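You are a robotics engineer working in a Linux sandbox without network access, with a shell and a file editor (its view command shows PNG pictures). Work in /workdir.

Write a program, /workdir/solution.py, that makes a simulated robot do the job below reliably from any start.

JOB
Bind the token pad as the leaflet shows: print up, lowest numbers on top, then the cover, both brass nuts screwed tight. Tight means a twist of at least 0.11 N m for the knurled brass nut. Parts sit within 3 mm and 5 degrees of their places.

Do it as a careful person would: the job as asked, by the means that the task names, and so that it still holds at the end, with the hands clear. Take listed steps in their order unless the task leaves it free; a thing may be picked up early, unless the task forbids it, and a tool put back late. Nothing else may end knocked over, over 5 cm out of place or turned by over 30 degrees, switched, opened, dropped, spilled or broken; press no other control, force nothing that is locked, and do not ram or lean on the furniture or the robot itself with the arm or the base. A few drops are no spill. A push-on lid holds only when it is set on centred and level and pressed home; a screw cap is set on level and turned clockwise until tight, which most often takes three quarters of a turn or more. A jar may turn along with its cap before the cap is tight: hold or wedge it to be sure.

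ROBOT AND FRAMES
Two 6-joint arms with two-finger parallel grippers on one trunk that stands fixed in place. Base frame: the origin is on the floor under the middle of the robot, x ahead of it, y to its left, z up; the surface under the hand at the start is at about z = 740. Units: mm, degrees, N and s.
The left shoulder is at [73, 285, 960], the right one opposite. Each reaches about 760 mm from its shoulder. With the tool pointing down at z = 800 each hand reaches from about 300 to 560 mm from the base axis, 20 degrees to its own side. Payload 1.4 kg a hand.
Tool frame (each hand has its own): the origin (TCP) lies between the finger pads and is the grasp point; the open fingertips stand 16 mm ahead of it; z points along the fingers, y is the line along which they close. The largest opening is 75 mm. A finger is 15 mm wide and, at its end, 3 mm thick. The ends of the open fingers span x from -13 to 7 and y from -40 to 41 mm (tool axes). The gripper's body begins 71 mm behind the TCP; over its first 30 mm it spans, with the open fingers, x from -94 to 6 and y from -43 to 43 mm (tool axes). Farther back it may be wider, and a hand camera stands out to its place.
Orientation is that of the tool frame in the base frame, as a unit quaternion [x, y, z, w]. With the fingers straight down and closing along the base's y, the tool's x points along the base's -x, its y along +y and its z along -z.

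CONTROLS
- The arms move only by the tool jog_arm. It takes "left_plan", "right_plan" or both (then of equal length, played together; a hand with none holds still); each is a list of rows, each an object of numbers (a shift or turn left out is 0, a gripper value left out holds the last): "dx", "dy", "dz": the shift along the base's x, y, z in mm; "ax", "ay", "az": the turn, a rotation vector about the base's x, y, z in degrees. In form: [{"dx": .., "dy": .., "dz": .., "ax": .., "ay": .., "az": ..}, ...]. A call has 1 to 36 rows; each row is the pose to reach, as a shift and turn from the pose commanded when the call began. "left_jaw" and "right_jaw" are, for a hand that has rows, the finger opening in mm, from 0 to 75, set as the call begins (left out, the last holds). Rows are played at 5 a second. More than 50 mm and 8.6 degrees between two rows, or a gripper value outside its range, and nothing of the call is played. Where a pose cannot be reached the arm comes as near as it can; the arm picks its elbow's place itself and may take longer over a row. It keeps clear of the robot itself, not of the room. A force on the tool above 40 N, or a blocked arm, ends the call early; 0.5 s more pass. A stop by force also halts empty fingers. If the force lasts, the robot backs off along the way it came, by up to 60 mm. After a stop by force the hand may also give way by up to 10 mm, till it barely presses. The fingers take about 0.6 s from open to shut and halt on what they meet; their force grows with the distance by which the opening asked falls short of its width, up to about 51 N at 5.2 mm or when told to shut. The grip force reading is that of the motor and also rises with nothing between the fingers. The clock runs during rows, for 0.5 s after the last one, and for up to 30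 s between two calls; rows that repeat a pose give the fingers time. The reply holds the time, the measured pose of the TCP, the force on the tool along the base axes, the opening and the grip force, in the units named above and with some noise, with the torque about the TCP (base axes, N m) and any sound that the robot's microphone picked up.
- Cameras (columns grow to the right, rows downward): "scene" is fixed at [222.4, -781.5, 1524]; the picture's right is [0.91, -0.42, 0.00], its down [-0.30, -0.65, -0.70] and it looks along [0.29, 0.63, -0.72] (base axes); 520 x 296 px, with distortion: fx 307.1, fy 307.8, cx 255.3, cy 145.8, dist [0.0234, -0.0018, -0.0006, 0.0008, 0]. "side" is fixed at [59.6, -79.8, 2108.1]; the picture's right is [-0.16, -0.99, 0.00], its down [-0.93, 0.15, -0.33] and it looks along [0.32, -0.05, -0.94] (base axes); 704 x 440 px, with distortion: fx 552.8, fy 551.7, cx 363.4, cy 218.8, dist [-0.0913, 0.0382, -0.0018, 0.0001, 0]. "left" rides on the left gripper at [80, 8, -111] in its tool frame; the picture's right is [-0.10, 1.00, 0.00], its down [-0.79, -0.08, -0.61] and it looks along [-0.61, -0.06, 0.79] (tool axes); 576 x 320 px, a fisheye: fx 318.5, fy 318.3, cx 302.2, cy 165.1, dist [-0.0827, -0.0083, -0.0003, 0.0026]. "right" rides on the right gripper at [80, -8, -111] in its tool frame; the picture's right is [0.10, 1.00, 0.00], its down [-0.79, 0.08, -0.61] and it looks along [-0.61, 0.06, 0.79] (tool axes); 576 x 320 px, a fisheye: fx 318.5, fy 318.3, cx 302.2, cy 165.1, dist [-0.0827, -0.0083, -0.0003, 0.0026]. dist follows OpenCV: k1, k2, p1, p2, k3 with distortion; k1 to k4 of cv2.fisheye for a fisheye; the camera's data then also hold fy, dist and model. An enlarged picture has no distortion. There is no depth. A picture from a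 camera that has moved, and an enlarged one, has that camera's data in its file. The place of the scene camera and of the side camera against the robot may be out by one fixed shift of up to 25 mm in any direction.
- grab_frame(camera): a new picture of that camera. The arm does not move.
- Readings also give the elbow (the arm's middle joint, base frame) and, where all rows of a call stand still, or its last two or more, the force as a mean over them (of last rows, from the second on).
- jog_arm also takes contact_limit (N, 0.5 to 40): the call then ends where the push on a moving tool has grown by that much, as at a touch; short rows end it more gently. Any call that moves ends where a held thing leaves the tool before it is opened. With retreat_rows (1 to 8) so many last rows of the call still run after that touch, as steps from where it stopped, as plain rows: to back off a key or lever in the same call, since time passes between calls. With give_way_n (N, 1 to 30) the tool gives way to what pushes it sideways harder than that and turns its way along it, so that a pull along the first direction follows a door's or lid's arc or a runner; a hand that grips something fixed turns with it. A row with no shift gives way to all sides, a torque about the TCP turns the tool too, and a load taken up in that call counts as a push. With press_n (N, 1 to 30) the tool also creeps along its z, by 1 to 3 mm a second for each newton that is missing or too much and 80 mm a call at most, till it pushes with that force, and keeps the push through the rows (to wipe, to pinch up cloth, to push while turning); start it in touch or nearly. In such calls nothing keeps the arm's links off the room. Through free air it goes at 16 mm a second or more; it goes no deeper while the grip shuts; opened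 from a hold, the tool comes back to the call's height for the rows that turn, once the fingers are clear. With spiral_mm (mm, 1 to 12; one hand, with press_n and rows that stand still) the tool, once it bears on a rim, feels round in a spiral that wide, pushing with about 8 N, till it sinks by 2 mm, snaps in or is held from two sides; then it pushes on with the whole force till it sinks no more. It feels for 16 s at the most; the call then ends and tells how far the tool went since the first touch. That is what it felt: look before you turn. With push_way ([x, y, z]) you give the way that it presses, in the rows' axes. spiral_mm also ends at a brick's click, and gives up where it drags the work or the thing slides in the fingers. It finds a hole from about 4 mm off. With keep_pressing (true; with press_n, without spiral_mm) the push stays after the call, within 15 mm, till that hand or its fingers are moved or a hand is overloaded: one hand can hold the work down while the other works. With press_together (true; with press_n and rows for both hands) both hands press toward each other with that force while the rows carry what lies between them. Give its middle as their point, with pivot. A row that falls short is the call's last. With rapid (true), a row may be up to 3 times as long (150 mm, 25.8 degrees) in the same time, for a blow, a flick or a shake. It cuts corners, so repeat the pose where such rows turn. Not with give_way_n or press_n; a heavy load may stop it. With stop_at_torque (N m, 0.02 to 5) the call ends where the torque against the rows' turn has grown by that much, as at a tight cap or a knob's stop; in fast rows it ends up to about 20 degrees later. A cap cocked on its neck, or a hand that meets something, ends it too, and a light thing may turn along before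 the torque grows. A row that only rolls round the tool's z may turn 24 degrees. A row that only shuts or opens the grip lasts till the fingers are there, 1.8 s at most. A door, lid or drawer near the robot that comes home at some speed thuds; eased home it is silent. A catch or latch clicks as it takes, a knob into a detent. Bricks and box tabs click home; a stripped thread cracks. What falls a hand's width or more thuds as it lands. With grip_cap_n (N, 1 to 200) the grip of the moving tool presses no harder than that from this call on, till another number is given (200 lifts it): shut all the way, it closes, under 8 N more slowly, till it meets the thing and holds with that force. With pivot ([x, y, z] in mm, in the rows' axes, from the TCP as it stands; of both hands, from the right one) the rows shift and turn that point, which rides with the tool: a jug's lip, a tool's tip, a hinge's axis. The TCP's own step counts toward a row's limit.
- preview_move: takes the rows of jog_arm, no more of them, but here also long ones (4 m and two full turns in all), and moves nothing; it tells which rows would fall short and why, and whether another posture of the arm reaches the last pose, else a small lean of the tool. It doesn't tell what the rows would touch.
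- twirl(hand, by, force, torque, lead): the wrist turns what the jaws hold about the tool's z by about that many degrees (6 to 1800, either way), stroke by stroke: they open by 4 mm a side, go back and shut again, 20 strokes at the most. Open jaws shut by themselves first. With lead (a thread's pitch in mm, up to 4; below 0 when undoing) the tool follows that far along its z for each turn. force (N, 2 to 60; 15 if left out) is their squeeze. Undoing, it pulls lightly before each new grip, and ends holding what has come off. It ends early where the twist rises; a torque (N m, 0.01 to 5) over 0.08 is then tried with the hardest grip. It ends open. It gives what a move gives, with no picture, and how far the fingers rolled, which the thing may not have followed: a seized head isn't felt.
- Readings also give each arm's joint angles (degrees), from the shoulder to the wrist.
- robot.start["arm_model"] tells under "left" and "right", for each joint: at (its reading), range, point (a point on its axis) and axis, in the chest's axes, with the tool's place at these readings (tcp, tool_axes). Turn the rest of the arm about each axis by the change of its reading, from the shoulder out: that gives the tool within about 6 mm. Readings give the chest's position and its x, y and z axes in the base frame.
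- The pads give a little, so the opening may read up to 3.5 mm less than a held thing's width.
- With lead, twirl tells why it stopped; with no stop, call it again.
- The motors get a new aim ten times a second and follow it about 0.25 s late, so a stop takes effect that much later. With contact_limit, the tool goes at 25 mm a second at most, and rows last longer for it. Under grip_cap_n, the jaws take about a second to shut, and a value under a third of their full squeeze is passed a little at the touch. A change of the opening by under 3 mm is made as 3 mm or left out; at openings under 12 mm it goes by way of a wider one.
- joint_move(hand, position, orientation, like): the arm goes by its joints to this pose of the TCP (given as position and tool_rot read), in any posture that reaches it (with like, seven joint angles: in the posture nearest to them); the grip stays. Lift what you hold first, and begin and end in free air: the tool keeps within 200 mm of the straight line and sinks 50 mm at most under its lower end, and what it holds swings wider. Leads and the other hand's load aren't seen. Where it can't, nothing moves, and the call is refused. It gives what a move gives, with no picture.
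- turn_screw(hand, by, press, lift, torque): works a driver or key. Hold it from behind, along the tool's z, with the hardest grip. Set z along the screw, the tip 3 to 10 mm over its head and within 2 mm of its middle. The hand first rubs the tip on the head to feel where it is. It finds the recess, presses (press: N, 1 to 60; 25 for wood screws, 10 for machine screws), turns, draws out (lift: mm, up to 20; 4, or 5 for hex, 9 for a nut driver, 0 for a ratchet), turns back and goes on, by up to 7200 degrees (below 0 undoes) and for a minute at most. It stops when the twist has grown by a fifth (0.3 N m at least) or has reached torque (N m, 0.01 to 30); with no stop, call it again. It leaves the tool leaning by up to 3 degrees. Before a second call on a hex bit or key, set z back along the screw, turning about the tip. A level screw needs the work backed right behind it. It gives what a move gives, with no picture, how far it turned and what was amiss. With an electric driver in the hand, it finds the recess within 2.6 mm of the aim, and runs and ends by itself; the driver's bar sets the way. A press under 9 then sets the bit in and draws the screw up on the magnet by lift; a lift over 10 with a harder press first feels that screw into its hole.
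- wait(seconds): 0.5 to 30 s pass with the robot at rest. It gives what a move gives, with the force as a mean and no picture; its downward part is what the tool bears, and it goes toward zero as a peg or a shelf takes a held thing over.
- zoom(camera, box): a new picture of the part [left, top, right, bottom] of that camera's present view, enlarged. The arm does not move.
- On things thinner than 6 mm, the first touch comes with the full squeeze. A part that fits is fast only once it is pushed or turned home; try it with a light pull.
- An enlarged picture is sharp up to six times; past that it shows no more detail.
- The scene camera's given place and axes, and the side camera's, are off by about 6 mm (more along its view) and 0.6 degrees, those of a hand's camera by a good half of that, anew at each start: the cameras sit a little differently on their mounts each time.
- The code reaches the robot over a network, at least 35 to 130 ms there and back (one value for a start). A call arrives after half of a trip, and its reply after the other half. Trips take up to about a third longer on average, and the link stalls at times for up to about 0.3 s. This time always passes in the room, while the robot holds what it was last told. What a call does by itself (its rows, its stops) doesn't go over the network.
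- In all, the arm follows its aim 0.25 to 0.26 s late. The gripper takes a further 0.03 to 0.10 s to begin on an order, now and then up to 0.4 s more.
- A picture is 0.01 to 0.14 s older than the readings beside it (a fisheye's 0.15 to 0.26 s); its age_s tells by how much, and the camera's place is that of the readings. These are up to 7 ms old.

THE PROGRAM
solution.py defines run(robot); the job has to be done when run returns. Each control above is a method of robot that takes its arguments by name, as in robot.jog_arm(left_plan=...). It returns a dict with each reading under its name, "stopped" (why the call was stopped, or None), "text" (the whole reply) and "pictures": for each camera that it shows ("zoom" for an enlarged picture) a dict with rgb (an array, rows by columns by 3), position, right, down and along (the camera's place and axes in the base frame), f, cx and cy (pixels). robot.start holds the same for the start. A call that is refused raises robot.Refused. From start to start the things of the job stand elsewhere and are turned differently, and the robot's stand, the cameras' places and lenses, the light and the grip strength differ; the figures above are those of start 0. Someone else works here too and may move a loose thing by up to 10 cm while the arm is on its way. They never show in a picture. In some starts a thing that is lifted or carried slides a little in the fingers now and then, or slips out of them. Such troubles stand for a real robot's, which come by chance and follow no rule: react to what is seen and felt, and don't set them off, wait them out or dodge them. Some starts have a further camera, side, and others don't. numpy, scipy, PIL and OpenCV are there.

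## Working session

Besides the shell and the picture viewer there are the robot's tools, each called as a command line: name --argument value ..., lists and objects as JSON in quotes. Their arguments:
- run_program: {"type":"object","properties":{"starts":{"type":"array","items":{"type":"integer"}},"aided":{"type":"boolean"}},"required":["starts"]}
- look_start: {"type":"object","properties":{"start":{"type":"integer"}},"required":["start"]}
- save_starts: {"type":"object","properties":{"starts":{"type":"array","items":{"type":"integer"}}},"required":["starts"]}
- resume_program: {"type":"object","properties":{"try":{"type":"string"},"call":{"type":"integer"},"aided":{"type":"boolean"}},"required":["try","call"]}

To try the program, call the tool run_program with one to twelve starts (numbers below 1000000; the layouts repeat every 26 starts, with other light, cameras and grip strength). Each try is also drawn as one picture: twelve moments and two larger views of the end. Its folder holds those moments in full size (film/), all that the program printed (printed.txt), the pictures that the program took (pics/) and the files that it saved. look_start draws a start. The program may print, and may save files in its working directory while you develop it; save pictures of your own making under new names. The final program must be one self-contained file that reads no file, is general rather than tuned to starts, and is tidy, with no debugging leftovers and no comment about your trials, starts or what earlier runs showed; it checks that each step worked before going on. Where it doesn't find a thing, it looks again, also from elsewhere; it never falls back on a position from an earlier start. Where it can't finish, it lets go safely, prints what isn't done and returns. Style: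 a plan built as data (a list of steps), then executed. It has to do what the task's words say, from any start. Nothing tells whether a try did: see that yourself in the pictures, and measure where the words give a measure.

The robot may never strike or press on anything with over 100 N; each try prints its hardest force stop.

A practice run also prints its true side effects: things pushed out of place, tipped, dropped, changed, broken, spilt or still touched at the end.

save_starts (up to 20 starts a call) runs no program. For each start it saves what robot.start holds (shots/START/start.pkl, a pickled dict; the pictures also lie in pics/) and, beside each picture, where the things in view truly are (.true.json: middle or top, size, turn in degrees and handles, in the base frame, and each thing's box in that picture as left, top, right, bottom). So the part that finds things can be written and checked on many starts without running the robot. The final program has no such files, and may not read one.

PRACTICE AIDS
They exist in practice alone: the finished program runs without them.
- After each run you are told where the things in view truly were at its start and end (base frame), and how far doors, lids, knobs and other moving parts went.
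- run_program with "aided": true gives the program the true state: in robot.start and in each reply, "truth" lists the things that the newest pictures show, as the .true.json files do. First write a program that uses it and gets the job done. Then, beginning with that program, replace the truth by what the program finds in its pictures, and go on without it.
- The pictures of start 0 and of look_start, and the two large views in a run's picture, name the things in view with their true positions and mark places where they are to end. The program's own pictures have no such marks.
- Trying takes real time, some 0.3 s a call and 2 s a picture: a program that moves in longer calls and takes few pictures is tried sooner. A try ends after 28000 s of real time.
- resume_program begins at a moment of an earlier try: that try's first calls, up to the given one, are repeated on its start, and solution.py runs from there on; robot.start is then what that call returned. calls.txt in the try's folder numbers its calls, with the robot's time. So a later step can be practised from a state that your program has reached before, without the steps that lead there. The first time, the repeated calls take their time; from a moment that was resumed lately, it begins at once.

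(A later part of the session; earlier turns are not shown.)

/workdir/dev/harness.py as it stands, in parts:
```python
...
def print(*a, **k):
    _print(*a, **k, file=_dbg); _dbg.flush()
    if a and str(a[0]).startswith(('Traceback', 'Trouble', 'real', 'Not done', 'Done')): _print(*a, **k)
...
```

View /workdir/dev/t.png

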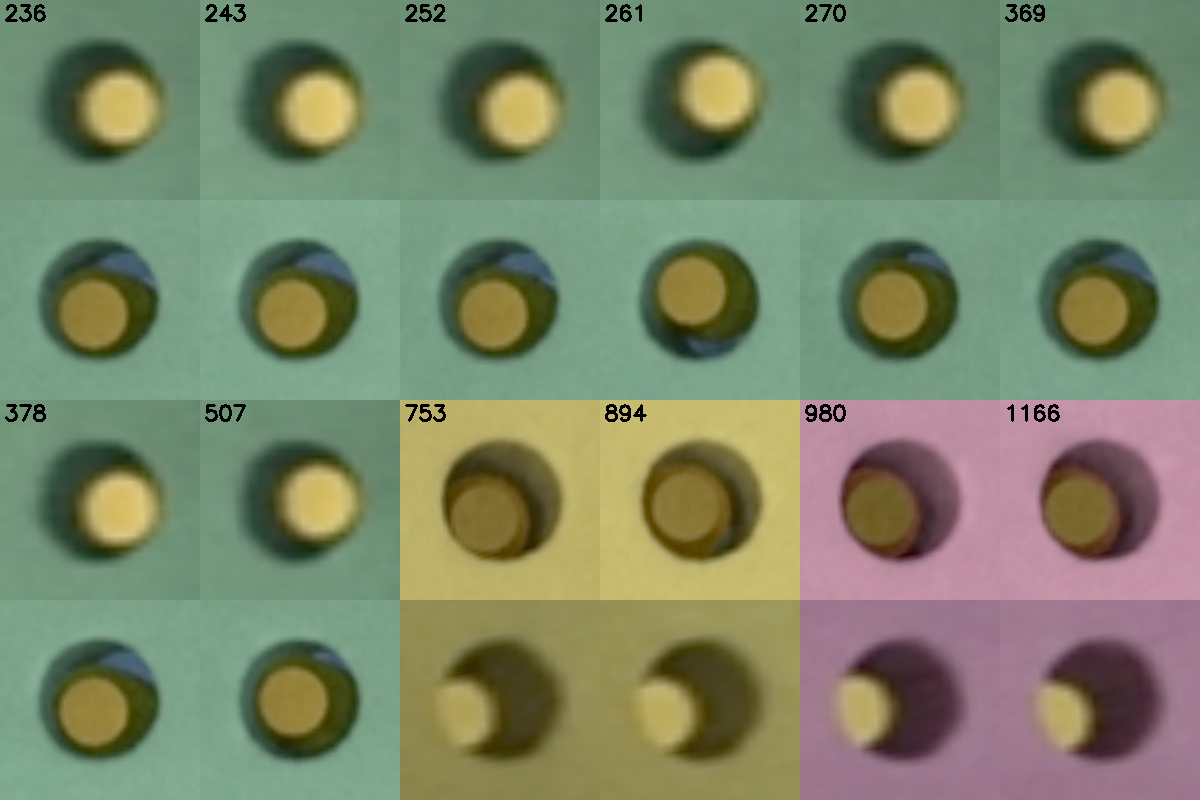

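```bash
cd /workdir && cat > solution.py <<'E'
import numpy as np
def run(robot):
    r=robot.wait(seconds=0.5); p0=np.array(r['right_position']); rng=np.random.default_rng(1); zs=p0[2]
    P=lambda: np.array(r['right_position'])
    def rows(R,**k):
        nonlocal r
        r=robot.jog_arm(right_plan=[dict(zip(('dx','dy','dz','ax','ay','az'),map(float,x))) for x in R],**k)
    def by(d,n): rows([np.array(d)*min(1,(i+1)/n) for i in range(n+1)])
    X=np.array([.22,-.97,0]); Y=np.array([.97,.22,0]); Z=np.array([0,0,1.])
    def w(A,yaw,fx,fy):
        t=np.arange(1,25); e=np.minimum(1,np.minimum(t/4,(24-t)/4))
        rows([[*(A*k*(np.sin(2*np.pi*i/fx)*X+np.sin(2*np.pi*i/fy)*Y)),*(yaw*k*np.sin(2*np.pi*i/7)*Z)] for i,k in zip(t,e)])
    out={}
    kinds=[(2.5,0,4,6),(4,0,4,6),(4,1,4,6),(6,0,6,9)]
    for i in range(16):
        kind=kinds[i%4]
        for k in range(5):
            if P()[2]>zs-1 and (i==0 or k): break
            a=rng.uniform(0,6.28); off=np.array([np.cos(a),np.sin(a),0])*4
            while P()[2]<zs+1.5: by([0,0,5],2)
            by(off,2)
            for _ in range(5):
                z=P()[2]; by([0,0,-5],2)
                if P()[2]<zs-2 or (z-P()[2]<1 and r['right_wrist_force'][2]>3): break
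        if P()[2]<zs-1: continue
        f=r['right_wrist_force'][2]
        for n in range(1,4):
            w(*kind)
            if P()[2]<zs-1.5: break
            f2=r['right_wrist_force'][2]
        else: n='X'
        out.setdefault(kind,[]).append(f'{n}(F{f} dz{P()[2]-zs:.1f})')
    for k,v in out.items(): print(k,*v)
    print(P()-p0)
E
```

```text
(no output)
```

resume_program --try "020_start0" --call 235

```text
start 0: the program ran to its end; ended at 675 s after 105 calls; force stops 0; side effects: vr pad blue is still touched; vr pad green is still touched; picture: runs/021_start0/film.png
truly, at the start (base frame, mm): back board middle [492.0, -178.0, 767.0], turned -77.0 degrees; blue token wad middle [608.0, 23.0, 745.0], turned -124.0 degrees; green token wad middle [321.0, -291.0, 745.0], turned 174.0 degrees; yellow token wad middle [329.0, -61.0, 745.0], turned 60.0 degrees; pink token wad middle [480.0, -463.0, 745.0], turned -11.0 degrees; red pad cover middle [601.0, -179.0, 755.0], turned -84.0 degrees; knurled brass nut middle [648.0, 178.0, 745.0], turned -53.0 degrees; knurled brass nut middle [663.0, -483.0, 745.0], turned 33.0 degrees; cover rest middle [601.0, -179.0, 747.0], turned -84.0 degrees
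truly, at the end (base frame, mm): back board middle [487.0, -177.0, 767.0], turned -77.0 degrees; blue token wad middle [487.0, -177.0, 749.0], turned -77.0 degrees; green token wad middle [487.0, -177.0, 762.0], turned -78.0 degrees; yellow token wad middle [329.0, -61.0, 745.0], turned 60.0 degrees; pink token wad middle [480.0, -463.0, 745.0], turned -11.0 degrees; red pad cover middle [601.0, -179.0, 755.0], turned -84.0 degrees; knurled brass nut middle [648.0, 178.0, 745.0], turned -53.0 degrees; knurled brass nut middle [663.0, -483.0, 745.0], turned 33.0 degrees; cover rest middle [601.0, -179.0, 747.0], turned -84.0 degrees; leaflet middle [816.0, -121.0, 873.0], turned -94.0 degrees
(2.5, 0, 4, 6) X(F3.3 dz-0.3) X(F6.0 dz7.2) X(F12.1 dz4.9) X(F16.0 dz1.9)
(4, 0, 4, 6) X(F3.5 dz-0.1) X(F6.6 dz6.6) X(F12.1 dz4.4) X(F15.5 dz0.7)
(4, 1, 4, 6) X(F5.5 dz-0.2) X(F7.5 dz6.0) X(F14.0 dz3.5) X(F12.4 dz0.8)
(6, 0, 6, 9) X(F3.8 dz7.6) X(F10.6 dz5.7) X(F14.1 dz2.7) 3(F9.8 dz-32.6)
[ -8.    3.5 -32.6]
```

```bash
cd /workdir && cat > solution.py <<'E'
import numpy as np
def run(robot):
    r=robot.wait(seconds=0.5); p0=np.array(r['right_position']); rng=np.random.default_rng(1); zs=p0[2]
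    P=lambda: np.array(r['right_position']); F=lambda: r['right_wrist_force'][2]
    def rows(R,**k):
        nonlocal r
        r=robot.jog_arm(right_plan=[dict(zip(('dx','dy','dz','ax','ay','az'),map(float,x))) for x in R],**k)
    def by(d,n): rows([np.array(d)*min(1,(i+1)/n) for i in range(n+1)])
    X=np.array([.22,-.97,0]); Y=np.array([.97,.22,0]); Z=np.array([0,0,1.])
    def w(A,B,fx,fy,dz):
        t=np.arange(1,37); e=np.minimum(1,np.minimum(t/3,(36-t)/3))
        rows([k*(A*np.sin(2*np.pi*i/fx)*X+B*np.sin(2*np.pi*i/fy)*Y)-dz*i/36*Z for i,k in zip(t,e)])
    out={}
    kinds=[(2,2,4,6,4),(3.5,3.5,4,6,4),(3,0,4,6,4),(5,5,4,5,4)]
    for i in range(20):
        kind=kinds[i%4]
        while P()[2]<zs+0.8: by([0,0,2.5],1)
        a=rng.uniform(0,6.28); by(np.array([np.cos(a),np.sin(a),0])*3,2)
        tr=[f'{P()[2]-zs:.1f}']
        for n in range(1,6):
            w(*kind); tr.append(f'{P()[2]-zs:.1f}/{F():.0f}')
            if P()[2]<zs-2 or F()>4: break
        out.setdefault(kind,[]).append('['+' '.join(tr)+']')
        if F()>4 and P()[2]>zs+3: break
    for k,v in out.items(): print(k,*v)
    print(P()-p0)
E
```

```text
(no output)
```

resume_program --try "020_start0" --call 235

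```text
start 0: the program ran to its end; ended at 781 s after 131 calls; force stops 0; side effects: vr pad green is still touched; picture: runs/022_start0/film.png
truly, at the start (base frame, mm): back board middle [492.0, -178.0, 767.0], turned -77.0 degrees; blue token wad middle [608.0, 23.0, 745.0], turned -124.0 degrees; green token wad middle [321.0, -291.0, 745.0], turned 174.0 degrees; yellow token wad middle [329.0, -61.0, 745.0], turned 60.0 degrees; pink token wad middle [480.0, -463.0, 745.0], turned -11.0 degrees; red pad cover middle [601.0, -179.0, 755.0], turned -84.0 degrees; knurled brass nut middle [648.0, 178.0, 745.0], turned -53.0 degrees; knurled brass nut middle [663.0, -483.0, 745.0], turned 33.0 degrees; cover rest middle [601.0, -179.0, 747.0], turned -84.0 degrees
truly, at the end (base frame, mm): back board middle [501.0, -175.0, 767.0], turned -80.0 degrees; blue token wad middle [502.0, -175.0, 749.0], turned -80.0 degrees; green token wad middle [503.0, -174.0, 792.0], turned -79.0 degrees; yellow token wad middle [329.0, -61.0, 745.0], turned 60.0 degrees; pink token wad middle [480.0, -463.0, 745.0], turned -11.0 degrees; red pad cover middle [601.0, -179.0, 755.0], turned -84.0 degrees; knurled brass nut middle [648.0, 178.0, 745.0], turned -53.0 degrees; knurled brass nut middle [663.0, -483.0, 745.0], turned 33.0 degrees; cover rest middle [601.0, -179.0, 747.0], turned -84.0 degrees; leaflet middle [816.0, -121.0, 873.0], turned -94.0 degrees
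(2, 2, 4, 6, 4) [0.5 0.3/2 0.0/3 -0.3/4] [2.7 2.1/-1 -2.9/-0] [5.8 2.3/1 0.0/-0 -1.2/-0 -2.0/2 -3.2/2] [1.3 1.1/10] [0.9 0.7/9]
(3.5, 3.5, 4, 6, 4) [3.3 0.3/-0 0.1/-0 -0.4/3 -0.7/4 -0.8/5] [2.4 0.8/-1 -0.4/0 -8.9/-1] [7.7 7.3/1 5.1/3 3.2/2 2.8/3 2.3/5] [1.2 0.5/9] [0.9 0.2/9]
(3, 0, 4, 6, 4) [2.3 -2.3/-0] [4.4 4.2/-1 2.8/-0 0.9/0 -0.1/2 -0.5/4] [2.5 2.5/7] [0.8 0.6/9] [1.1 1.2/5]
(5, 5, 4, 5, 4) [4.9 3.3/0 -0.6/-1 -6.9/0] [1.6 0.6/0 -3.9/-0] [2.3 1.6/8] [0.8 0.4/7] [1.0 0.4/7]
[6.8 6.9 0.4]
```

```bash
cd /workdir && ls && wc -l src/*.py && cat mk.sh rs.sh && cat dev/harness.py
```

```text
dev
mk.sh
pics
rs.sh
runs
shots
solution.py
src
start0
  166 src/a_geom.py
   44 src/b_cam.py
  352 src/c_vision.py
  316 src/d_robot.py
  162 src/e_bench.py
  100 src/f_plan.py
  250 src/g_work.py
   59 src/x_motion.py
 1449 total
#!/bin/sh
cat src/[a-w]_*.py "$@" dev/harness.py > solution.py
python3 -m pyflakes solution.py 2>/dev/null | grep -v -E "LOG|imported but|redefinition"; python3 -c "import ast;ast.parse(open('solution.py').read())"
#!/bin/sh
# rs.sh run tag extra.py... : build with an embedded checkpoint
run=$1; tag=$2; shift; shift
./mk.sh "$@"
python3 - $run $tag <<'P'
import sys,glob,pickle,base64,zlib
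f=glob.glob(f'runs/{sys.argv[1]}*/ck_{sys.argv[2]}.pkl')[0]; raw=open(f,'rb').read()
open('solution.py','a').write('STATE = %r\n'%base64.b64encode(zlib.compress(raw)).decode())
print(f,'call',pickle.loads(raw)['call'])
P


# ======== development harness ========
import pickle as _pickle, time as _time, traceback as _tb
class _Log:
    def __init__(s, robot):
        s._r = robot; s.start = robot.start; s.Refused = robot.Refused; s.log = [('start', {}, s._strip(robot.start))]; s.n = 0
    def _strip(s, r):
        o = {k: v for k, v in r.items() if k != 'pictures'}
        o['pictures'] = {c: {k: v for k, v in p.items() if k != 'rgb'} for c, p in r.get('pictures', {}).items()}
        return o
    def __getattr__(s, name):
        f = getattr(s._r, name)
        def g(**kw):
            s.n += 1
            try:
                r = f(**kw)
            except s.Refused as e:
                s.log.append((name, kw, {'refused': str(e)})); print('REFUSED', s.n, name, e); raise
            s.log.append((name, kw, s._strip(r)))
            for c, p in r.get('pictures', {}).items():
                p['call'] = s.n
            return r
        return g
_run = run
def run(robot):
    L = _Log(robot); globals()['LOG'] = L
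    t = _time.time()
    try:
        _run(L)
    except Exception:
        print(_tb.format_exc())
    finally:
        _pickle.dump(L.log, open('log.pkl', 'wb'))
        print('real', round(_time.time() - t), 'calls', L.n)
_dbg = open('dbg.txt', 'w')
_print = print
def print(*a, **k):
    _print(*a, **k, file=_dbg); _dbg.flush()
    if a and str(a[0]).startswith(('Traceback', 'Trouble', 'real', 'Not done', 'Done')): _print(*a, **k)
np.set_printoptions(suppress=True, precision=2, linewidth=190)
def debug(*a):
    print(LOG.n, *a)
def debug_view(arm, view, hulls):
    LOG.log[-1][2]['view'] = dict(pose=view.pose.copy(), tool=arm.tool(), width=float(arm.reading('width')), cast=view.cast, hand=arm.hand, hulls=hulls)
    view.call = LOG.n
def debug_fit(arm, view, name, fit, *more):
    LOG.log[view.call][2].setdefault('fits', []).append((name, inverse(view.pose) @ fit.frame))
    debug('fit', arm.hand, name, fit.good, fit.support, fit.frame[:3, 3], round(yaw_of(fit.frame), 2), 'tilt', round(tilt_of(fit.frame), 2), np.array(more))
def debug_round(view, frame, targets, score, found, errors):
    LOG.log[view.call][2].setdefault('marks', []).append(targets)
    LOG.log[view.call][2].setdefault('rounds', []).append(inverse(view.pose) @ frame)
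    debug('round', frame[:3, 3], 'tilt', round(tilt_of(frame), 2), 'score', round(float(score), 2), 'found', round(found, 2), 'err', round(float(np.median(abs(errors))) if len(errors) else 9, 3))
def checkpoint(b, tag):
    b.link.call('wait', seconds=0.5)
    state = dict(call=LOG.n + BASE, bench={k: v for k, v in vars(b).items() if k not in ('link', 'arms', 'calibration')}, cal=vars(b.calibration),
                 arms=[{k: v for k, v in vars(a).items() if k not in ('link', 'calibration', 'kinematics', 'lens')} for a in b.arms],
                 kin=[vars(a.kinematics) for a in b.arms], lens=[{**vars(a.lens), 'rgb': a.lens.rgb.shape} for a in b.arms])
    _pickle.dump(state, open(f'ck_{tag}.pkl', 'wb')); debug('CHECKPOINT', tag, state['call'])
BASE = 0
def restore(robot):
    import base64, zlib
    global BASE
    st = _pickle.loads(zlib.decompress(base64.b64decode(STATE))); BASE = st['call']
    def make(cls, d):
        o = cls.__new__(cls); vars(o).update(d); return o
    b = make(Bench, st['bench']); b.link = Link(robot); b.calibration = make(Calibration, st['cal'])
    b.arms = [make(Arm, {**a, 'link': b.link, 'calibration': b.calibration, 'kinematics': make(Kinematics, k), 'lens': make(View, {**l, 'rgb': np.zeros(l['rgb'])})})
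              for a, k, l in zip(st['arms'], st['kin'], st['lens'])]
    return b
```

```bash
cd /workdir && cat src/a_geom.py src/b_cam.py src/c_vision.py
```

```text
import collections
import copy
import itertools

import cv2
import numpy as np
from scipy.spatial import ConvexHull, cKDTree
from scipy.spatial.transform import Rotation

UP = np.array([0.0, 0.0, 1.0])
HANDS = ("left", "right")


# ---------------------------------------------------------------- geometry

def turn(axis, degrees):
    """Rotation matrix about an axis."""
    axis = np.asarray(axis, float)
    return Rotation.from_rotvec(axis / np.linalg.norm(axis) * np.radians(degrees)).as_matrix()


def rotvec(rot):
    return np.degrees(Rotation.from_matrix(rot).as_rotvec())


def from_rotvec(degrees):
    return Rotation.from_rotvec(np.radians(degrees)).as_matrix()


def pose(position=(0, 0, 0), rot=None):
    out = np.eye(4)
    out[:3, 3] = position
    if rot is not None:
        out[:3, :3] = rot
    return out


def flat_pose(x, y, z, yaw):
    return pose((x, y, z), turn(UP, yaw))


def inverse(frame):
    return pose(-frame[:3, :3].T @ frame[:3, 3], frame[:3, :3].T)


def apply(frame, points):
    """Points moved by a pose, or by each of a stack of poses."""
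    origin = frame[:3, 3] if frame.ndim == 2 else frame[..., None, :3, 3]
    return np.asarray(points, float) @ frame[..., :3, :3].swapaxes(-1, -2) + origin


def shifted(frame, shift):
    out = frame.copy()
    out[..., :3, 3] += shift
    return out


def yaw_of(frame):
    return np.degrees(np.arctan2(frame[1, 0], frame[0, 0]))


def tilt_of(frame):
    return np.degrees(np.arccos(np.clip(frame[2, 2], -1, 1)))


def wrap(degrees):
    return (degrees + 180) % 360 - 180


def unit(vector):
    return vector / (np.linalg.norm(vector, axis=-1, keepdims=True) + 1e-12)


def heading(degrees):
    return np.array([np.cos(np.radians(degrees)), np.sin(np.radians(degrees)), 0.0])


def between(start, end, share):
    """The pose that share of the way from one pose to another."""
    rot = from_rotvec(share * rotvec(end[:3, :3] @ start[:3, :3].T)) @ start[:3, :3]
    return pose(start[:3, 3] + share * (end[:3, 3] - start[:3, 3]), rot)


def difference(frame, other):
    """Shift and turn from the other pose to this one."""
    return np.concatenate([frame[:3, 3] - other[:3, 3], rotvec(frame[:3, :3] @ other[:3, :3].T)])


def distance(frame, other):
    return np.linalg.norm(frame[..., :3, 3] - other[..., :3, 3], axis=-1)


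def pointing(position, yaw, pitch=0.0):
    """A tool pose with level jaws, the fingers leaning from straight down toward the heading yaw."""
    rot = np.column_stack([-heading(yaw), heading(yaw + 90), -UP])
    return pose(position, rot @ turn((0, 1, 0), -pitch))


def levelled(frame, height):
    return flat_pose(*frame[:2, 3], height, yaw_of(frame))


def ring(count):
    angles = np.arange(count) * 2 * np.pi / count
    return np.column_stack([np.cos(angles), np.sin(angles), np.zeros(count)])


def outside(hulls, points):
    """About how far each point lies outside the nearest of some convex bodies."""
    planes = [ConvexHull(hull).equations for hull in hulls]
    return np.min([(points @ faces[:, :3].T + faces[:, 3]).max(-1) for faces in planes], 0)


# -------------------------------------------------------------- kinematics

class Kinematics:
    """Closed-form model of one arm. A posture is (azimuth, upper arm's pitch, forearm's pitch,
    wrist's pitch, side swing, roll) in degrees, with the pitches counted from straight up."""

    def __init__(self, model, chest):
        points, axes = np.array(model["point"]) + chest, np.array(model["axis"])
        wrist = points[5] + axes[5] * ((points[6] - points[5]) @ axes[5])
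        self.base = np.array([*points[0, :2], points[1, 2]])
        self.shoulder = np.linalg.norm(points[1] - self.base)
        self.upper = np.linalg.norm(points[3] - points[1])
        self.fore = np.linalg.norm(points[4] - points[3])
        self.link = np.linalg.norm(wrist - points[4])
        self.wrist = np.array(model["tool_axes"]) @ (wrist - chest - model["tcp"])

    def joints(self, posture):
        """Shoulder, elbow, forearm's end and wrist."""
        out = heading(posture[0])
        points = [self.base + self.shoulder * out]
        for length, pitch in zip((self.upper, self.fore, self.link), np.radians(posture[1:4])):
            points.append(points[-1] + length * (np.sin(pitch) * out + np.cos(pitch) * UP))
        return np.array(points)

    def forward(self, posture):
        rot = Rotation.from_euler("ZYX", [posture[0], posture[3], posture[4]], degrees=True).as_matrix()
        rot = rot @ turn(UP, posture[5])
        return pose(self.joints(posture)[-1] - rot @ self.wrist, rot)

    def solve(self, frames):
        """Postures for a stack of tool poses; out of reach, the elbow comes out bent backward."""
        rot = frames[..., :3, :3]
        wrist = frames[..., :3, 3] + rot @ self.wrist - self.base
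        azimuth = np.arctan2(wrist[..., 1], wrist[..., 0])
        c, s = np.cos(azimuth)[..., None], np.sin(azimuth)[..., None]
        outward, sideways = c * rot[..., 0, :] + s * rot[..., 1, :], c * rot[..., 1, :] - s * rot[..., 0, :]
        pitch = np.arctan2(outward[..., 2], rot[..., 2, 2]) % (2 * np.pi)
        swing = -np.arcsin(np.clip(sideways[..., 2], -1, 1))
        roll = np.arctan2(sideways[..., 0], sideways[..., 1])
        r = np.hypot(wrist[..., 0], wrist[..., 1]) - self.shoulder - self.link * np.sin(pitch)
        h = wrist[..., 2] - self.link * np.cos(pitch)
        cosine = (r * r + h * h - self.upper ** 2 - self.fore ** 2) / (2 * self.upper * self.fore)
        bend = np.arccos(np.clip(cosine, -1, 1))
        upper = np.arctan2(r, h) - np.arctan2(self.fore * np.sin(bend), self.upper + self.fore * np.cos(bend))
        bend = bend - 3.5 * np.maximum(cosine - 1, 0)
        return np.degrees(np.stack([azimuth, upper, upper + bend, pitch, swing, roll], -1))

    @staticmethod
    def margin(posture):
        """How many degrees a posture keeps from its limits."""
        azimuth, upper, fore, pitch, swing, roll = np.moveaxis(posture, -1, 0)
        return np.min([(fore - upper - 12) / 2, 135 - fore + upper, 100 - abs(azimuth), upper + 35,
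                       84 - abs(pitch - fore - 13.75), 70 - abs(swing), 112 - abs(roll)], axis=0)


# ----------------------------------------------------------------- cameras

class View:
    """One picture with its camera."""

    def __init__(self, picture):
        self.rgb = np.asarray(picture["rgb"], np.float32)[..., :3]
        axes = np.column_stack([picture["right"], picture["down"], picture["along"]])
        self.pose = pose(picture["position"], Rotation.from_matrix(axes).as_matrix())
        self.focal = np.array([picture["f"], picture.get("fy", picture["f"])], float)
        self.centre = np.array([picture["cx"], picture["cy"]], float)
        self.model, self.dist = picture.get("model"), picture.get("dist")

    def project(self, points):
        """Pixels of base-frame points; far outside the picture for those that it can't show."""
        local = (np.asarray(points, float) - self.pose[:3, 3]) @ self.pose[:3, :3]
        flat = local[..., :2] / np.maximum(local[..., 2:], 1e-3)
        r2 = (flat ** 2).sum(-1, keepdims=True)
        if self.model == "fisheye":
            angle = np.arctan(np.sqrt(r2))
            bent = angle * (1 + sum(k * angle ** (2 * i + 2) for i, k in enumerate(self.dist)))
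            flat = np.where(r2 < 4, flat * bent / np.sqrt(r2 + 1e-12), 99)
        elif self.model == "radial":
            k1, k2, p1, p2, k3 = self.dist
            x, y = flat[..., :1], flat[..., 1:]
            bent = flat * (1 + k1 * r2 + k2 * r2 ** 2 + k3 * r2 ** 3) + np.concatenate(
                [2 * p1 * x * y + p2 * (r2 + 2 * x * x), p1 * (r2 + 2 * y * y) + 2 * p2 * x * y], -1)
            flat = np.where(r2 < 2, bent, 99)
        return np.clip(flat * self.focal + self.centre, -2e4, 2e4)

    def ray(self, pixel):
        """The direction in which a pixel of an enlarged picture looks."""
        return unit(self.pose[:3, :3] @ np.append((pixel - self.centre) / self.focal, 1))

    def shows(self, pixels, border=0):
        height, width = self.rgb.shape[:2]
        return ((pixels >= border) & (pixels <= [width - 1 - border, height - 1 - border])).all(-1)


def sample(image, pixels):
    """Bilinear values of an image at a 2-D array of pixels."""
    return cv2.remap(image, pixels.astype(np.float32), None, cv2.INTER_LINEAR, borderMode=cv2.BORDER_REPLICATE)


# ------------------------------------------------------------------- parts

TABLE = 740.0
LENGTH, WIDTH = 150.0, 54.0
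HOLES = np.array([[-52.0, 17.0, 0.0], [52.0, 17.0, 0.0]])
HOLE_RADIUS, POST_RADIUS, POST_TOP = 3.67, 3.0, 55.0
NUT_RADIUS, NUT_HEIGHT, NUT_BORE = 11.0, 11.0, 3.2
NUT_PROFILE = ((10.2, 0), (10.85, 0.7), (10.85, 10.3), (10.2, 11))
POST_PROFILE = ((1.9, 0), (3.15, 2), (3.15, 7))
HALF_TURN = flat_pose(0, 0, 0, 180)
THICKNESS = {"board": 3.0, "blue": 10.0, "green": 10.0, "yellow": 10.0, "pink": 10.0, "cover": 3.0}

# hue (middle, half width), least saturation and least value, against the table's grey
COLOURS = {"board": (29, 9, 0.27, 0.30), "blue": (213, 16, 0.20, 0.45), "green": (126, 24, 0.14, 0.45),
           "yellow": (48, 9, 0.35, 0.45), "pink": (334, 16, 0.20, 0.45), "cover": (2, 11, 0.38, 0.30),
           "brass": (42, 12, 0.42, 0.12)}


def slab_corners(border=0.0, heights=(0.0,)):
    return np.array(list(itertools.product((-LENGTH / 2 - border, LENGTH / 2 + border),
                                           (-WIDTH / 2 - border, WIDTH / 2 + border), heights)))


def nut_points(border=0.0):
    return np.vstack([(NUT_RADIUS + border) * ring(24) - drop * UP for drop in (0, NUT_HEIGHT)])


def body_of(name):
    """The corner points of a part, in its own frame."""
    return nut_points() if name == "nut" else slab_corners(0, (0, -THICKNESS[name]))


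def gripper_hulls(width):
    """Corner points, in the tool frame, of both fingers and of the gripper's body."""
    hulls = []
    for side in (-1, 1):
        inner = side * width / 2
        hulls.append([(x, inner + side * y, z) for x, y, z in (
            (8, 0, 17), (-10, 0, 17), (8, 5, 17), (-10, 5, 17), (8, 14, -20), (-45, 0, -20),
            (8, 0, -71), (-96, 0, -62), (8, 34, -62), (-96, 34, -62))])
    hulls.append([(x, y, z) for x in (-96, 8) for y in (-60, 60) for z in (-64, -100)])
    return [np.array(hull, float) for hull in hulls]


def silhouette(view, points):
    """The mask of a convex body with these corner points."""
    mask = np.zeros(view.rgb.shape[:2], np.uint8)
    pixels = view.project(points)
    pixels = pixels[(abs(pixels) < 1.5e4).all(1)]
    if len(pixels):
        cv2.fillConvexPoly(mask, cv2.convexHull(pixels.round().astype(np.int32)), 1)
    return mask > 0


def read_colours(view, cast, hulls):
    """Gives the view its colours against the table's grey, and a mask of what these bodies leave free."""
    view.free = np.ones(view.rgb.shape[:2], np.uint8)
    for hull in hulls:
        dense = hull[:, None] + (hull - hull[:, None]) * np.linspace(0, 1, 5)[:, None, None, None]
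        view.free[silhouette(view, dense.reshape(-1, 3))] = 0
    view.smooth = cv2.GaussianBlur(view.rgb, (0, 0), 0.7)
    pixels = view.project(table_grid((470, -60), (260, 480), 4.0, TABLE))
    seen = view.shows(pixels) & (sample(view.free, pixels) > 0)
    colours = sample(view.smooth, pixels)[seen] if seen.sum() > 200 else view.smooth[::4, ::4].reshape(-1, 3)
    if cast is None:
        light = colours[colours.mean(1) >= np.percentile(colours.mean(1), 40)]
        cast = np.median(light / light.mean(1, keepdims=True), 0)
    colours = colours / cast
    grey = colours[np.ptp(colours, axis=1) < 0.16 * colours.max(1)]
    level = np.percentile((grey if len(grey) > 50 else colours).mean(1), 65)
    view.cast = cast
    view.hsv = cv2.cvtColor((view.smooth / (cast * max(level, 20))).astype(np.float32), cv2.COLOR_RGB2HSV)
    return view


def table_grid(middle, half, step, height):
    """Points of a level grid; rows go along x and columns along y."""
    xs, ys = (m + np.arange(-int(h / step), int(h / step) + 1) * step for m, h in zip(middle, half))
    return np.stack(np.meshgrid(xs, ys, [height], indexing="ij"), -1)[:, :, 0]


def coloured(hsv, name):
    hue, spread, saturation, value = COLOURS[name]
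    return (abs(wrap(hsv[..., 0] - hue)) < spread) & (hsv[..., 1] > saturation) & (hsv[..., 2] > value)


def filled(mask):
    """The mask with its print, labels and holes filled in."""
    out = cv2.morphologyEx(mask.astype(np.uint8), cv2.MORPH_OPEN, np.ones((2, 2), np.uint8), anchor=(0, 0))
    out = (cv2.dilate(out, np.ones((5, 5), np.uint8)) > 0) & mask
    out = cv2.morphologyEx(out.astype(np.uint8), cv2.MORPH_CLOSE, np.ones((3, 3), np.uint8))
    cv2.drawContours(out, cv2.findContours(out, cv2.RETR_EXTERNAL, cv2.CHAIN_APPROX_SIMPLE)[0], -1, 1, -1)
    return out.astype(np.float32)


def slab_mask(view, name):
    return filled(coloured(view.hsv, name))


def slab_outline(thickness, eye, silhouette):
    """Points on a slab's edges with their outward directions and the number of their edge."""
    points, outward, edge = [], [], []
    for number, (out, reach, half) in enumerate((((1, 0, 0), LENGTH, WIDTH), ((-1, 0, 0), LENGTH, WIDTH),
                                                 ((0, 1, 0), WIDTH, LENGTH), ((0, -1, 0), WIDTH, LENGTH))):
        out = np.array(out, float)
        along = np.linspace(2.5 - half / 2, half / 2 - 2.5, 24 if half == WIDTH else 44)
        drop = thickness if silhouette and eye @ out > reach / 2 else 0.0
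        points.append(out * reach / 2 + along[:, None] * np.cross(UP, out) - drop * UP)
        outward.append(np.tile(out, (len(along), 1)))
        edge.append(np.full(len(along), number))
    return np.vstack(points), np.vstack(outward), np.concatenate(edge)


def hole_outline():
    return (np.vstack([hole + HOLE_RADIUS * ring(16) for hole in HOLES]), np.tile(-ring(16), (2, 1)),
            np.repeat([4, 5], 16))


def image_normals(view, frame, points, outward, along=None):
    """Where edge points show, and the picture's directions across their edges."""
    along = np.cross(UP, outward) if along is None else along
    pixels = view.project(apply(frame, points))
    tangent = unit(view.project(apply(frame, points + 0.2 * along)) - pixels)
    normals = tangent[:, ::-1] * [1, -1]
    sign = np.sign(((view.project(apply(frame, points + 0.2 * outward)) - pixels) * normals).sum(1))
    return pixels, normals * sign[:, None]


def in_the_open(view, pixels, normals):
    probes = pixels[:, None] + normals[:, None] * np.array([-4, 0, 4])[:, None]
    return (view.shows(probes) & (sample(view.free, probes) > 0)).all(1)


def mask_edges(view, mask, pixels, normals, reach, least=0.6):
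    """How far along the normals the mask ends."""
    steps = np.arange(-reach - 4, reach + 5)
    profile = sample(mask, pixels[:, None] + normals[:, None] * steps[:, None])
    total = np.cumsum(profile, 1)
    drop = (2 * total[:, 4:-4] - total[:, :-8] - total[:, 8:]) / 4
    best = (drop - 0.25 * abs(steps[4:-4]) / reach).argmax(1)
    offsets = steps[4:-4][best] + 0.5
    found = drop[np.arange(len(best)), best] > least
    return offsets, found & in_the_open(view, pixels + normals * offsets[:, None], normals)


def colour_edges(view, pixels, normals, reach=3.5):
    """How far along the normals the colour has half left that of the inside."""
    steps = np.arange(-reach - 1, reach + 0.1, 0.5)
    profile = sample(view.smooth, pixels[:, None] + normals[:, None] * steps[:, None])
    change = np.linalg.norm(profile - profile[:, :3].mean(1, keepdims=True), axis=2)
    half = change.max(1) / 2
    after = np.maximum((change > half[:, None]).argmax(1), 1)
    rows = np.arange(len(after))
    low, high = change[rows, after - 1], change[rows, after]
    offsets = steps[after - 1] + 0.5 * (half - low) / np.maximum(high - low, 1e-3)
    return offsets, (half > 6) & (abs(offsets) < reach - 1) & in_the_open(view, pixels, normals)


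def adjust(view, frame, points, normals, targets, prior, leeway, tolerance):
    """Moves a frame till its edge points show on their targets; leeway is the prior's spread."""
    for _ in range(4):
        world = apply(frame, points)
        pixels = view.project(world)
        errors = ((pixels - targets) * normals).sum(1)
        slopes = np.stack([((view.project(world + 0.01 * axis) - pixels) * normals).sum(1) / 0.01
                           for axis in np.eye(3)], 1)
        jacobian = np.hstack([slopes, np.radians(np.cross(world - frame[:3, 3], slopes))])
        weights = 1 / (1 + (errors / tolerance) ** 2) ** 2 / (2 * tolerance) ** 2
        away = difference(frame, prior)
        information = jacobian.T @ (jacobian * weights[:, None]) + np.diag(1 / leeway ** 2)
        step = -np.linalg.solve(information, jacobian.T @ (weights * errors) + away / leeway ** 2)
        frame = pose(frame[:3, 3] + step[:3], from_rotvec(step[3:]) @ frame[:3, :3])
    return frame, errors, np.linalg.inv(information)


class Fit:
    """A slab's frame (the middle of its top, y toward the holes) and how well the picture bears it out."""

    def __init__(self, frame, support, covariance):
        self.frame, self.support, self.covariance = frame, support, covariance
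        spread = np.sqrt(np.diag(covariance))
        self.good = bool(support[:4].sum() > 1.5 and spread[:3].max() < 2.0 and spread[3:].max() < 1.5)


def fit_slab(view, name, guess, leeway=(40, 40, 15, 6, 6, 20), reach=24, holes=True):
    leeway, frame = np.array(leeway, float), guess
    mask = slab_mask(view, name)
    for span in [r for r in (48, 24, 24, 12, 8, 4) if r <= reach]:
        eye = apply(inverse(frame), view.pose[:3, 3])
        points, outward, _ = slab_outline(THICKNESS[name], eye, True)
        pixels, normals = image_normals(view, frame, points, outward)
        offsets, found = mask_edges(view, mask, pixels, normals, span)
        targets = pixels + normals * offsets[:, None]
        frame = adjust(view, frame, points[found], normals[found], targets[found], guess, leeway,
                       max(span / 2, 1.5))[0]
    for tolerance in (2.0, 1.0, 0.6):
        outline = slab_outline(THICKNESS[name], frame[:3, 3], False)
        if holes and name != "board":
            outline = [np.concatenate(pair) for pair in zip(outline, hole_outline())]
        points, outward, edge = outline
        pixels, normals = image_normals(view, frame, points, outward)
        offsets, found = colour_edges(view, pixels, normals)
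        found &= sample(mask, (pixels - 4 * normals)[None])[0] > 0.5
        targets = pixels + normals * offsets[:, None]
        frame, errors, covariance = adjust(view, frame, points[found], normals[found], targets[found], guess,
                                           leeway, tolerance)
    support = np.bincount(edge[found][abs(errors) < 0.8], minlength=6) / np.maximum(np.bincount(edge, minlength=6), 1)
    return Fit(frame, support, covariance)


def search_slab(view, name, height, middle=(480, -50), half=(370, 640), step=4.0):
    """The level places that explain a slab's colour, best first, each with the share of the slab that shows."""
    grid = table_grid(middle, half, step, height)
    pixels = view.project(grid)
    seen = view.shows(pixels) & (sample(view.free, pixels) > 0)
    hsv = sample(view.hsv, pixels.round())
    own = (sample(slab_mask(view, name), pixels) > 0.5) & seen
    if own.sum() * step ** 2 < 1500:
        return []
    bare = seen & ~own & (hsv[..., 2] > 0.6) & (hsv[..., 2] < 1.35)
    paper = seen & ~own & (hsv[..., 2] > 1.35) & (hsv[..., 1] < 0.22)
    inside, around = own.astype(np.float32) - bare, 0.7 * (own | paper).astype(np.float32)
    span = np.arange(-int(95 / step), int(95 / step) + 1) * step
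    yaws, scores = np.arange(0, 180, 5), []
    for yaw in yaws:
        along, across = (abs(span[:, None] * d[0] + span * d[1]) for d in (heading(yaw), heading(yaw + 90)))
        beyond = np.maximum(along - LENGTH / 2, across - WIDTH / 2)
        body = np.clip(0.5 - beyond / step, 0, 1).astype(np.float32)
        band = ((beyond > 5) & (beyond < 16)).astype(np.float32)
        scores.append((cv2.filter2D(inside, -1, body, borderType=cv2.BORDER_CONSTANT)
                       - cv2.filter2D(around, -1, band, borderType=cv2.BORDER_CONSTANT)) / body.sum())
    best, score, places = np.argmax(scores, 0), np.max(scores, 0), []
    while len(places) < 3 and score.max() > 0.3:
        peak = np.unravel_index(score.argmax(), score.shape)
        places.append((flat_pose(*grid[peak], yaws[best[peak]]), float(score[peak])))
        score[np.linalg.norm(grid - grid[peak], axis=2) < 90] = 0
    return places


def search_nuts(view):
    """The frames (middle of the top) of brass blobs that have a nut's shape and stand on the table."""
    mask = filled(coloured(view.hsv, "brass") & (view.free > 0)).astype(np.uint8)
    count, labels, stats, centres = cv2.connectedComponentsWithStats(mask)
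    nuts = []
    for label in range(1, count):
        ray = view.ray(centres[label])
        if stats[label, cv2.CC_STAT_AREA] < 30 or ray[2] > -0.15:
            continue
        middle = view.pose[:3, 3] + ray * (TABLE + NUT_HEIGHT / 2 - view.pose[2, 3]) / ray[2]
        frame = pose(middle + NUT_HEIGHT / 2 * UP)
        blob, body = labels == label, silhouette(view, apply(frame, nut_points()))
        wide, near = (silhouette(view, apply(frame, nut_points(border))) for border in (9, 3))
        around = view.hsv[wide & ~near]
        if (blob & body).sum() > 0.55 * (blob | body).sum() and 200 < middle[0] < 790 and abs(middle[1]) < 680:
            if np.mean((around[:, 1] < 0.3) & (around[:, 2] < 1.45)) > 0.55:
                nuts.append(frame)
    return nuts


def brassiness(view):
    hue, saturation = view.hsv[..., 0], view.hsv[..., 1]
    return np.clip((saturation - 0.48) / 0.28, 0, 1) * np.clip((24 - abs(hue - 40)) / 8, 0, 1)


def revolved(profile):
    """Points of a round body, from the radii and depths of its rings."""
    return np.vstack([radius * ring(48) - depth * UP for radius, depth in profile])


def round_outline(view, frame, profile, shafted):
    """The body's outermost points for all directions of the picture, but for those toward its shaft."""
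    points, normals = revolved(profile), ring(48)[:, :2]
    if shafted:
        top, below = view.project(apply(frame, [[0, 0, 0], [0, 0, -10]]))
        normals = normals[normals @ unit(below - top) < 0.1]
    pixels = view.project(apply(frame, points))
    outermost = (pixels @ normals.T).argmax(0)
    return points[outermost], pixels[outermost], normals


def fit_round(view, guess, profile, leeway, shafted=False):
    """The frame (middle of the top) of a brass post's head or of a nut, or None where it doesn't show."""
    brass, leeway = brassiness(view), np.array(leeway, float)
    middle, beside = view.project([guess[:3, 3], guess[:3, 3] + view.pose[:3, 0]])
    scale = np.linalg.norm(beside - middle)
    centred = copy.copy(view)
    centred.centre = view.centre - middle + np.array(brass.shape[::-1]) // 2
    body = silhouette(centred, apply(guess, revolved(profile)))
    band = silhouette(centred, apply(guess, revolved([(r + 2.5, d + 2 * e) for r, d in profile for e in (-1, 1)])))
    if shafted:
        band &= ~silhouette(centred, apply(guess, revolved([(POST_RADIUS + 0.7, 3), (POST_RADIUS + 0.7, 50)])))
    band &= ~body
    pattern = (body / max(body.sum(), 1) - band / max(band.sum(), 1)).astype(np.float32)
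    score = cv2.filter2D(brass, -1, pattern, borderType=cv2.BORDER_CONSTANT)
    if score.max() < 0.35:
        return None
    peak = np.array(np.unravel_index(score.argmax(), score.shape)[::-1])
    ray = view.ray(peak)
    frame = pose(view.pose[:3, 3] + ray * (guess[2, 3] - view.pose[2, 3]) / ray[2], guess[:3, :3])
    for reach in (2.0, 1.0, 0.6, 0.4):
        points, pixels, normals = round_outline(view, frame, profile, shafted)
        offsets, found = mask_edges(view, brass, pixels, normals, int(reach * scale) + 2, 0.25)
        if not shafted and reach < 1:
            rim = NUT_BORE * ring(24)
            at, inward = image_normals(view, frame, rim, -ring(24))
            shift, seen = colour_edges(view, at, inward, 0.8 * scale)
            points, pixels, normals = np.vstack([points, rim]), np.vstack([pixels, at]), np.vstack([normals, inward])
            offsets, found = np.append(offsets, shift), np.append(found, seen)
        targets = pixels + normals * offsets[:, None]
        frame, errors, _ = adjust(view, frame, points[found], normals[found], targets[found], guess, leeway,
                                  0.3 * reach * scale)
    debug_round(view, frame, targets[found], score.max(), found.mean(), errors / scale)
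    return frame if (abs(errors) < 0.3 * scale).sum() > 0.5 * len(points) else None


def facing(view, name, frame):
    """The frame or its half turn, whichever has the holes or posts on its +y side, and how clear that is."""
    scores = []
    for side in (frame, frame @ HALF_TURN):
        if name == "board":
            points = HOLES[:, None] + np.linspace(6, POST_TOP - 5, 16)[:, None] * UP
            pixels = view.project(apply(side, points))
            hsv = sample(view.hsv, pixels.round())
            marks = coloured(hsv, "brass") & (hsv[..., 1] > 0.58)
        else:
            pixels = view.project(apply(side, HOLES[:, None] + np.vstack([ring(6) * 1.0, ring(12) * 2.3])))
            paper = np.median(sample(view.smooth, view.project(apply(side, HOLES[:, None] + ring(24) * 6.5))), 1)
            change = np.linalg.norm(sample(view.smooth, pixels) - paper[:, None], axis=2)
            marks = change > 0.22 * np.linalg.norm(paper, axis=1)[:, None]
        seen = view.shows(pixels) & (sample(view.free, pixels) > 0)
        scores.append((marks & seen).sum() / seen.sum() if seen.sum() > 8 else 0.5)
    return (frame if scores[0] >= scores[1] else frame @ HALF_TURN), abs(scores[0] - scores[1])


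def fingertip(view, tip):
    """The pixel of the fingertip that is expected at this frame's origin, or None where it isn't clear."""
    middle, ahead, beside = view.project(apply(tip, [[0, 0, 0], [0, 0, 1], [0, 1, 0]]))
    across = beside - middle
    onward = across[::-1] * [1, -1]
    onward *= np.sign(onward @ (ahead - middle))
    a, b = np.meshgrid(np.arange(-18, 18, 0.1), np.arange(-22, 14, 0.1))
    pixels = middle + a[..., None] * across + b[..., None] * onward
    value = sample(view.smooth, pixels).max(2)
    dark = (value < (np.percentile(value[:60], 15) + np.percentile(value, 65)) / 2).astype(np.uint8)
    labels = cv2.connectedComponents(cv2.morphologyEx(dark, cv2.MORPH_OPEN, np.ones((5, 5), np.uint8)))[1]
    if not labels[0].any():
        return None
    finger = labels == np.bincount(labels[0][labels[0] > 0]).argmax()
    cap = finger & (b > b[finger].max() - 2.0)
    return pixels[cap].mean(0) if 450 < cap.sum() < 850 else None
```

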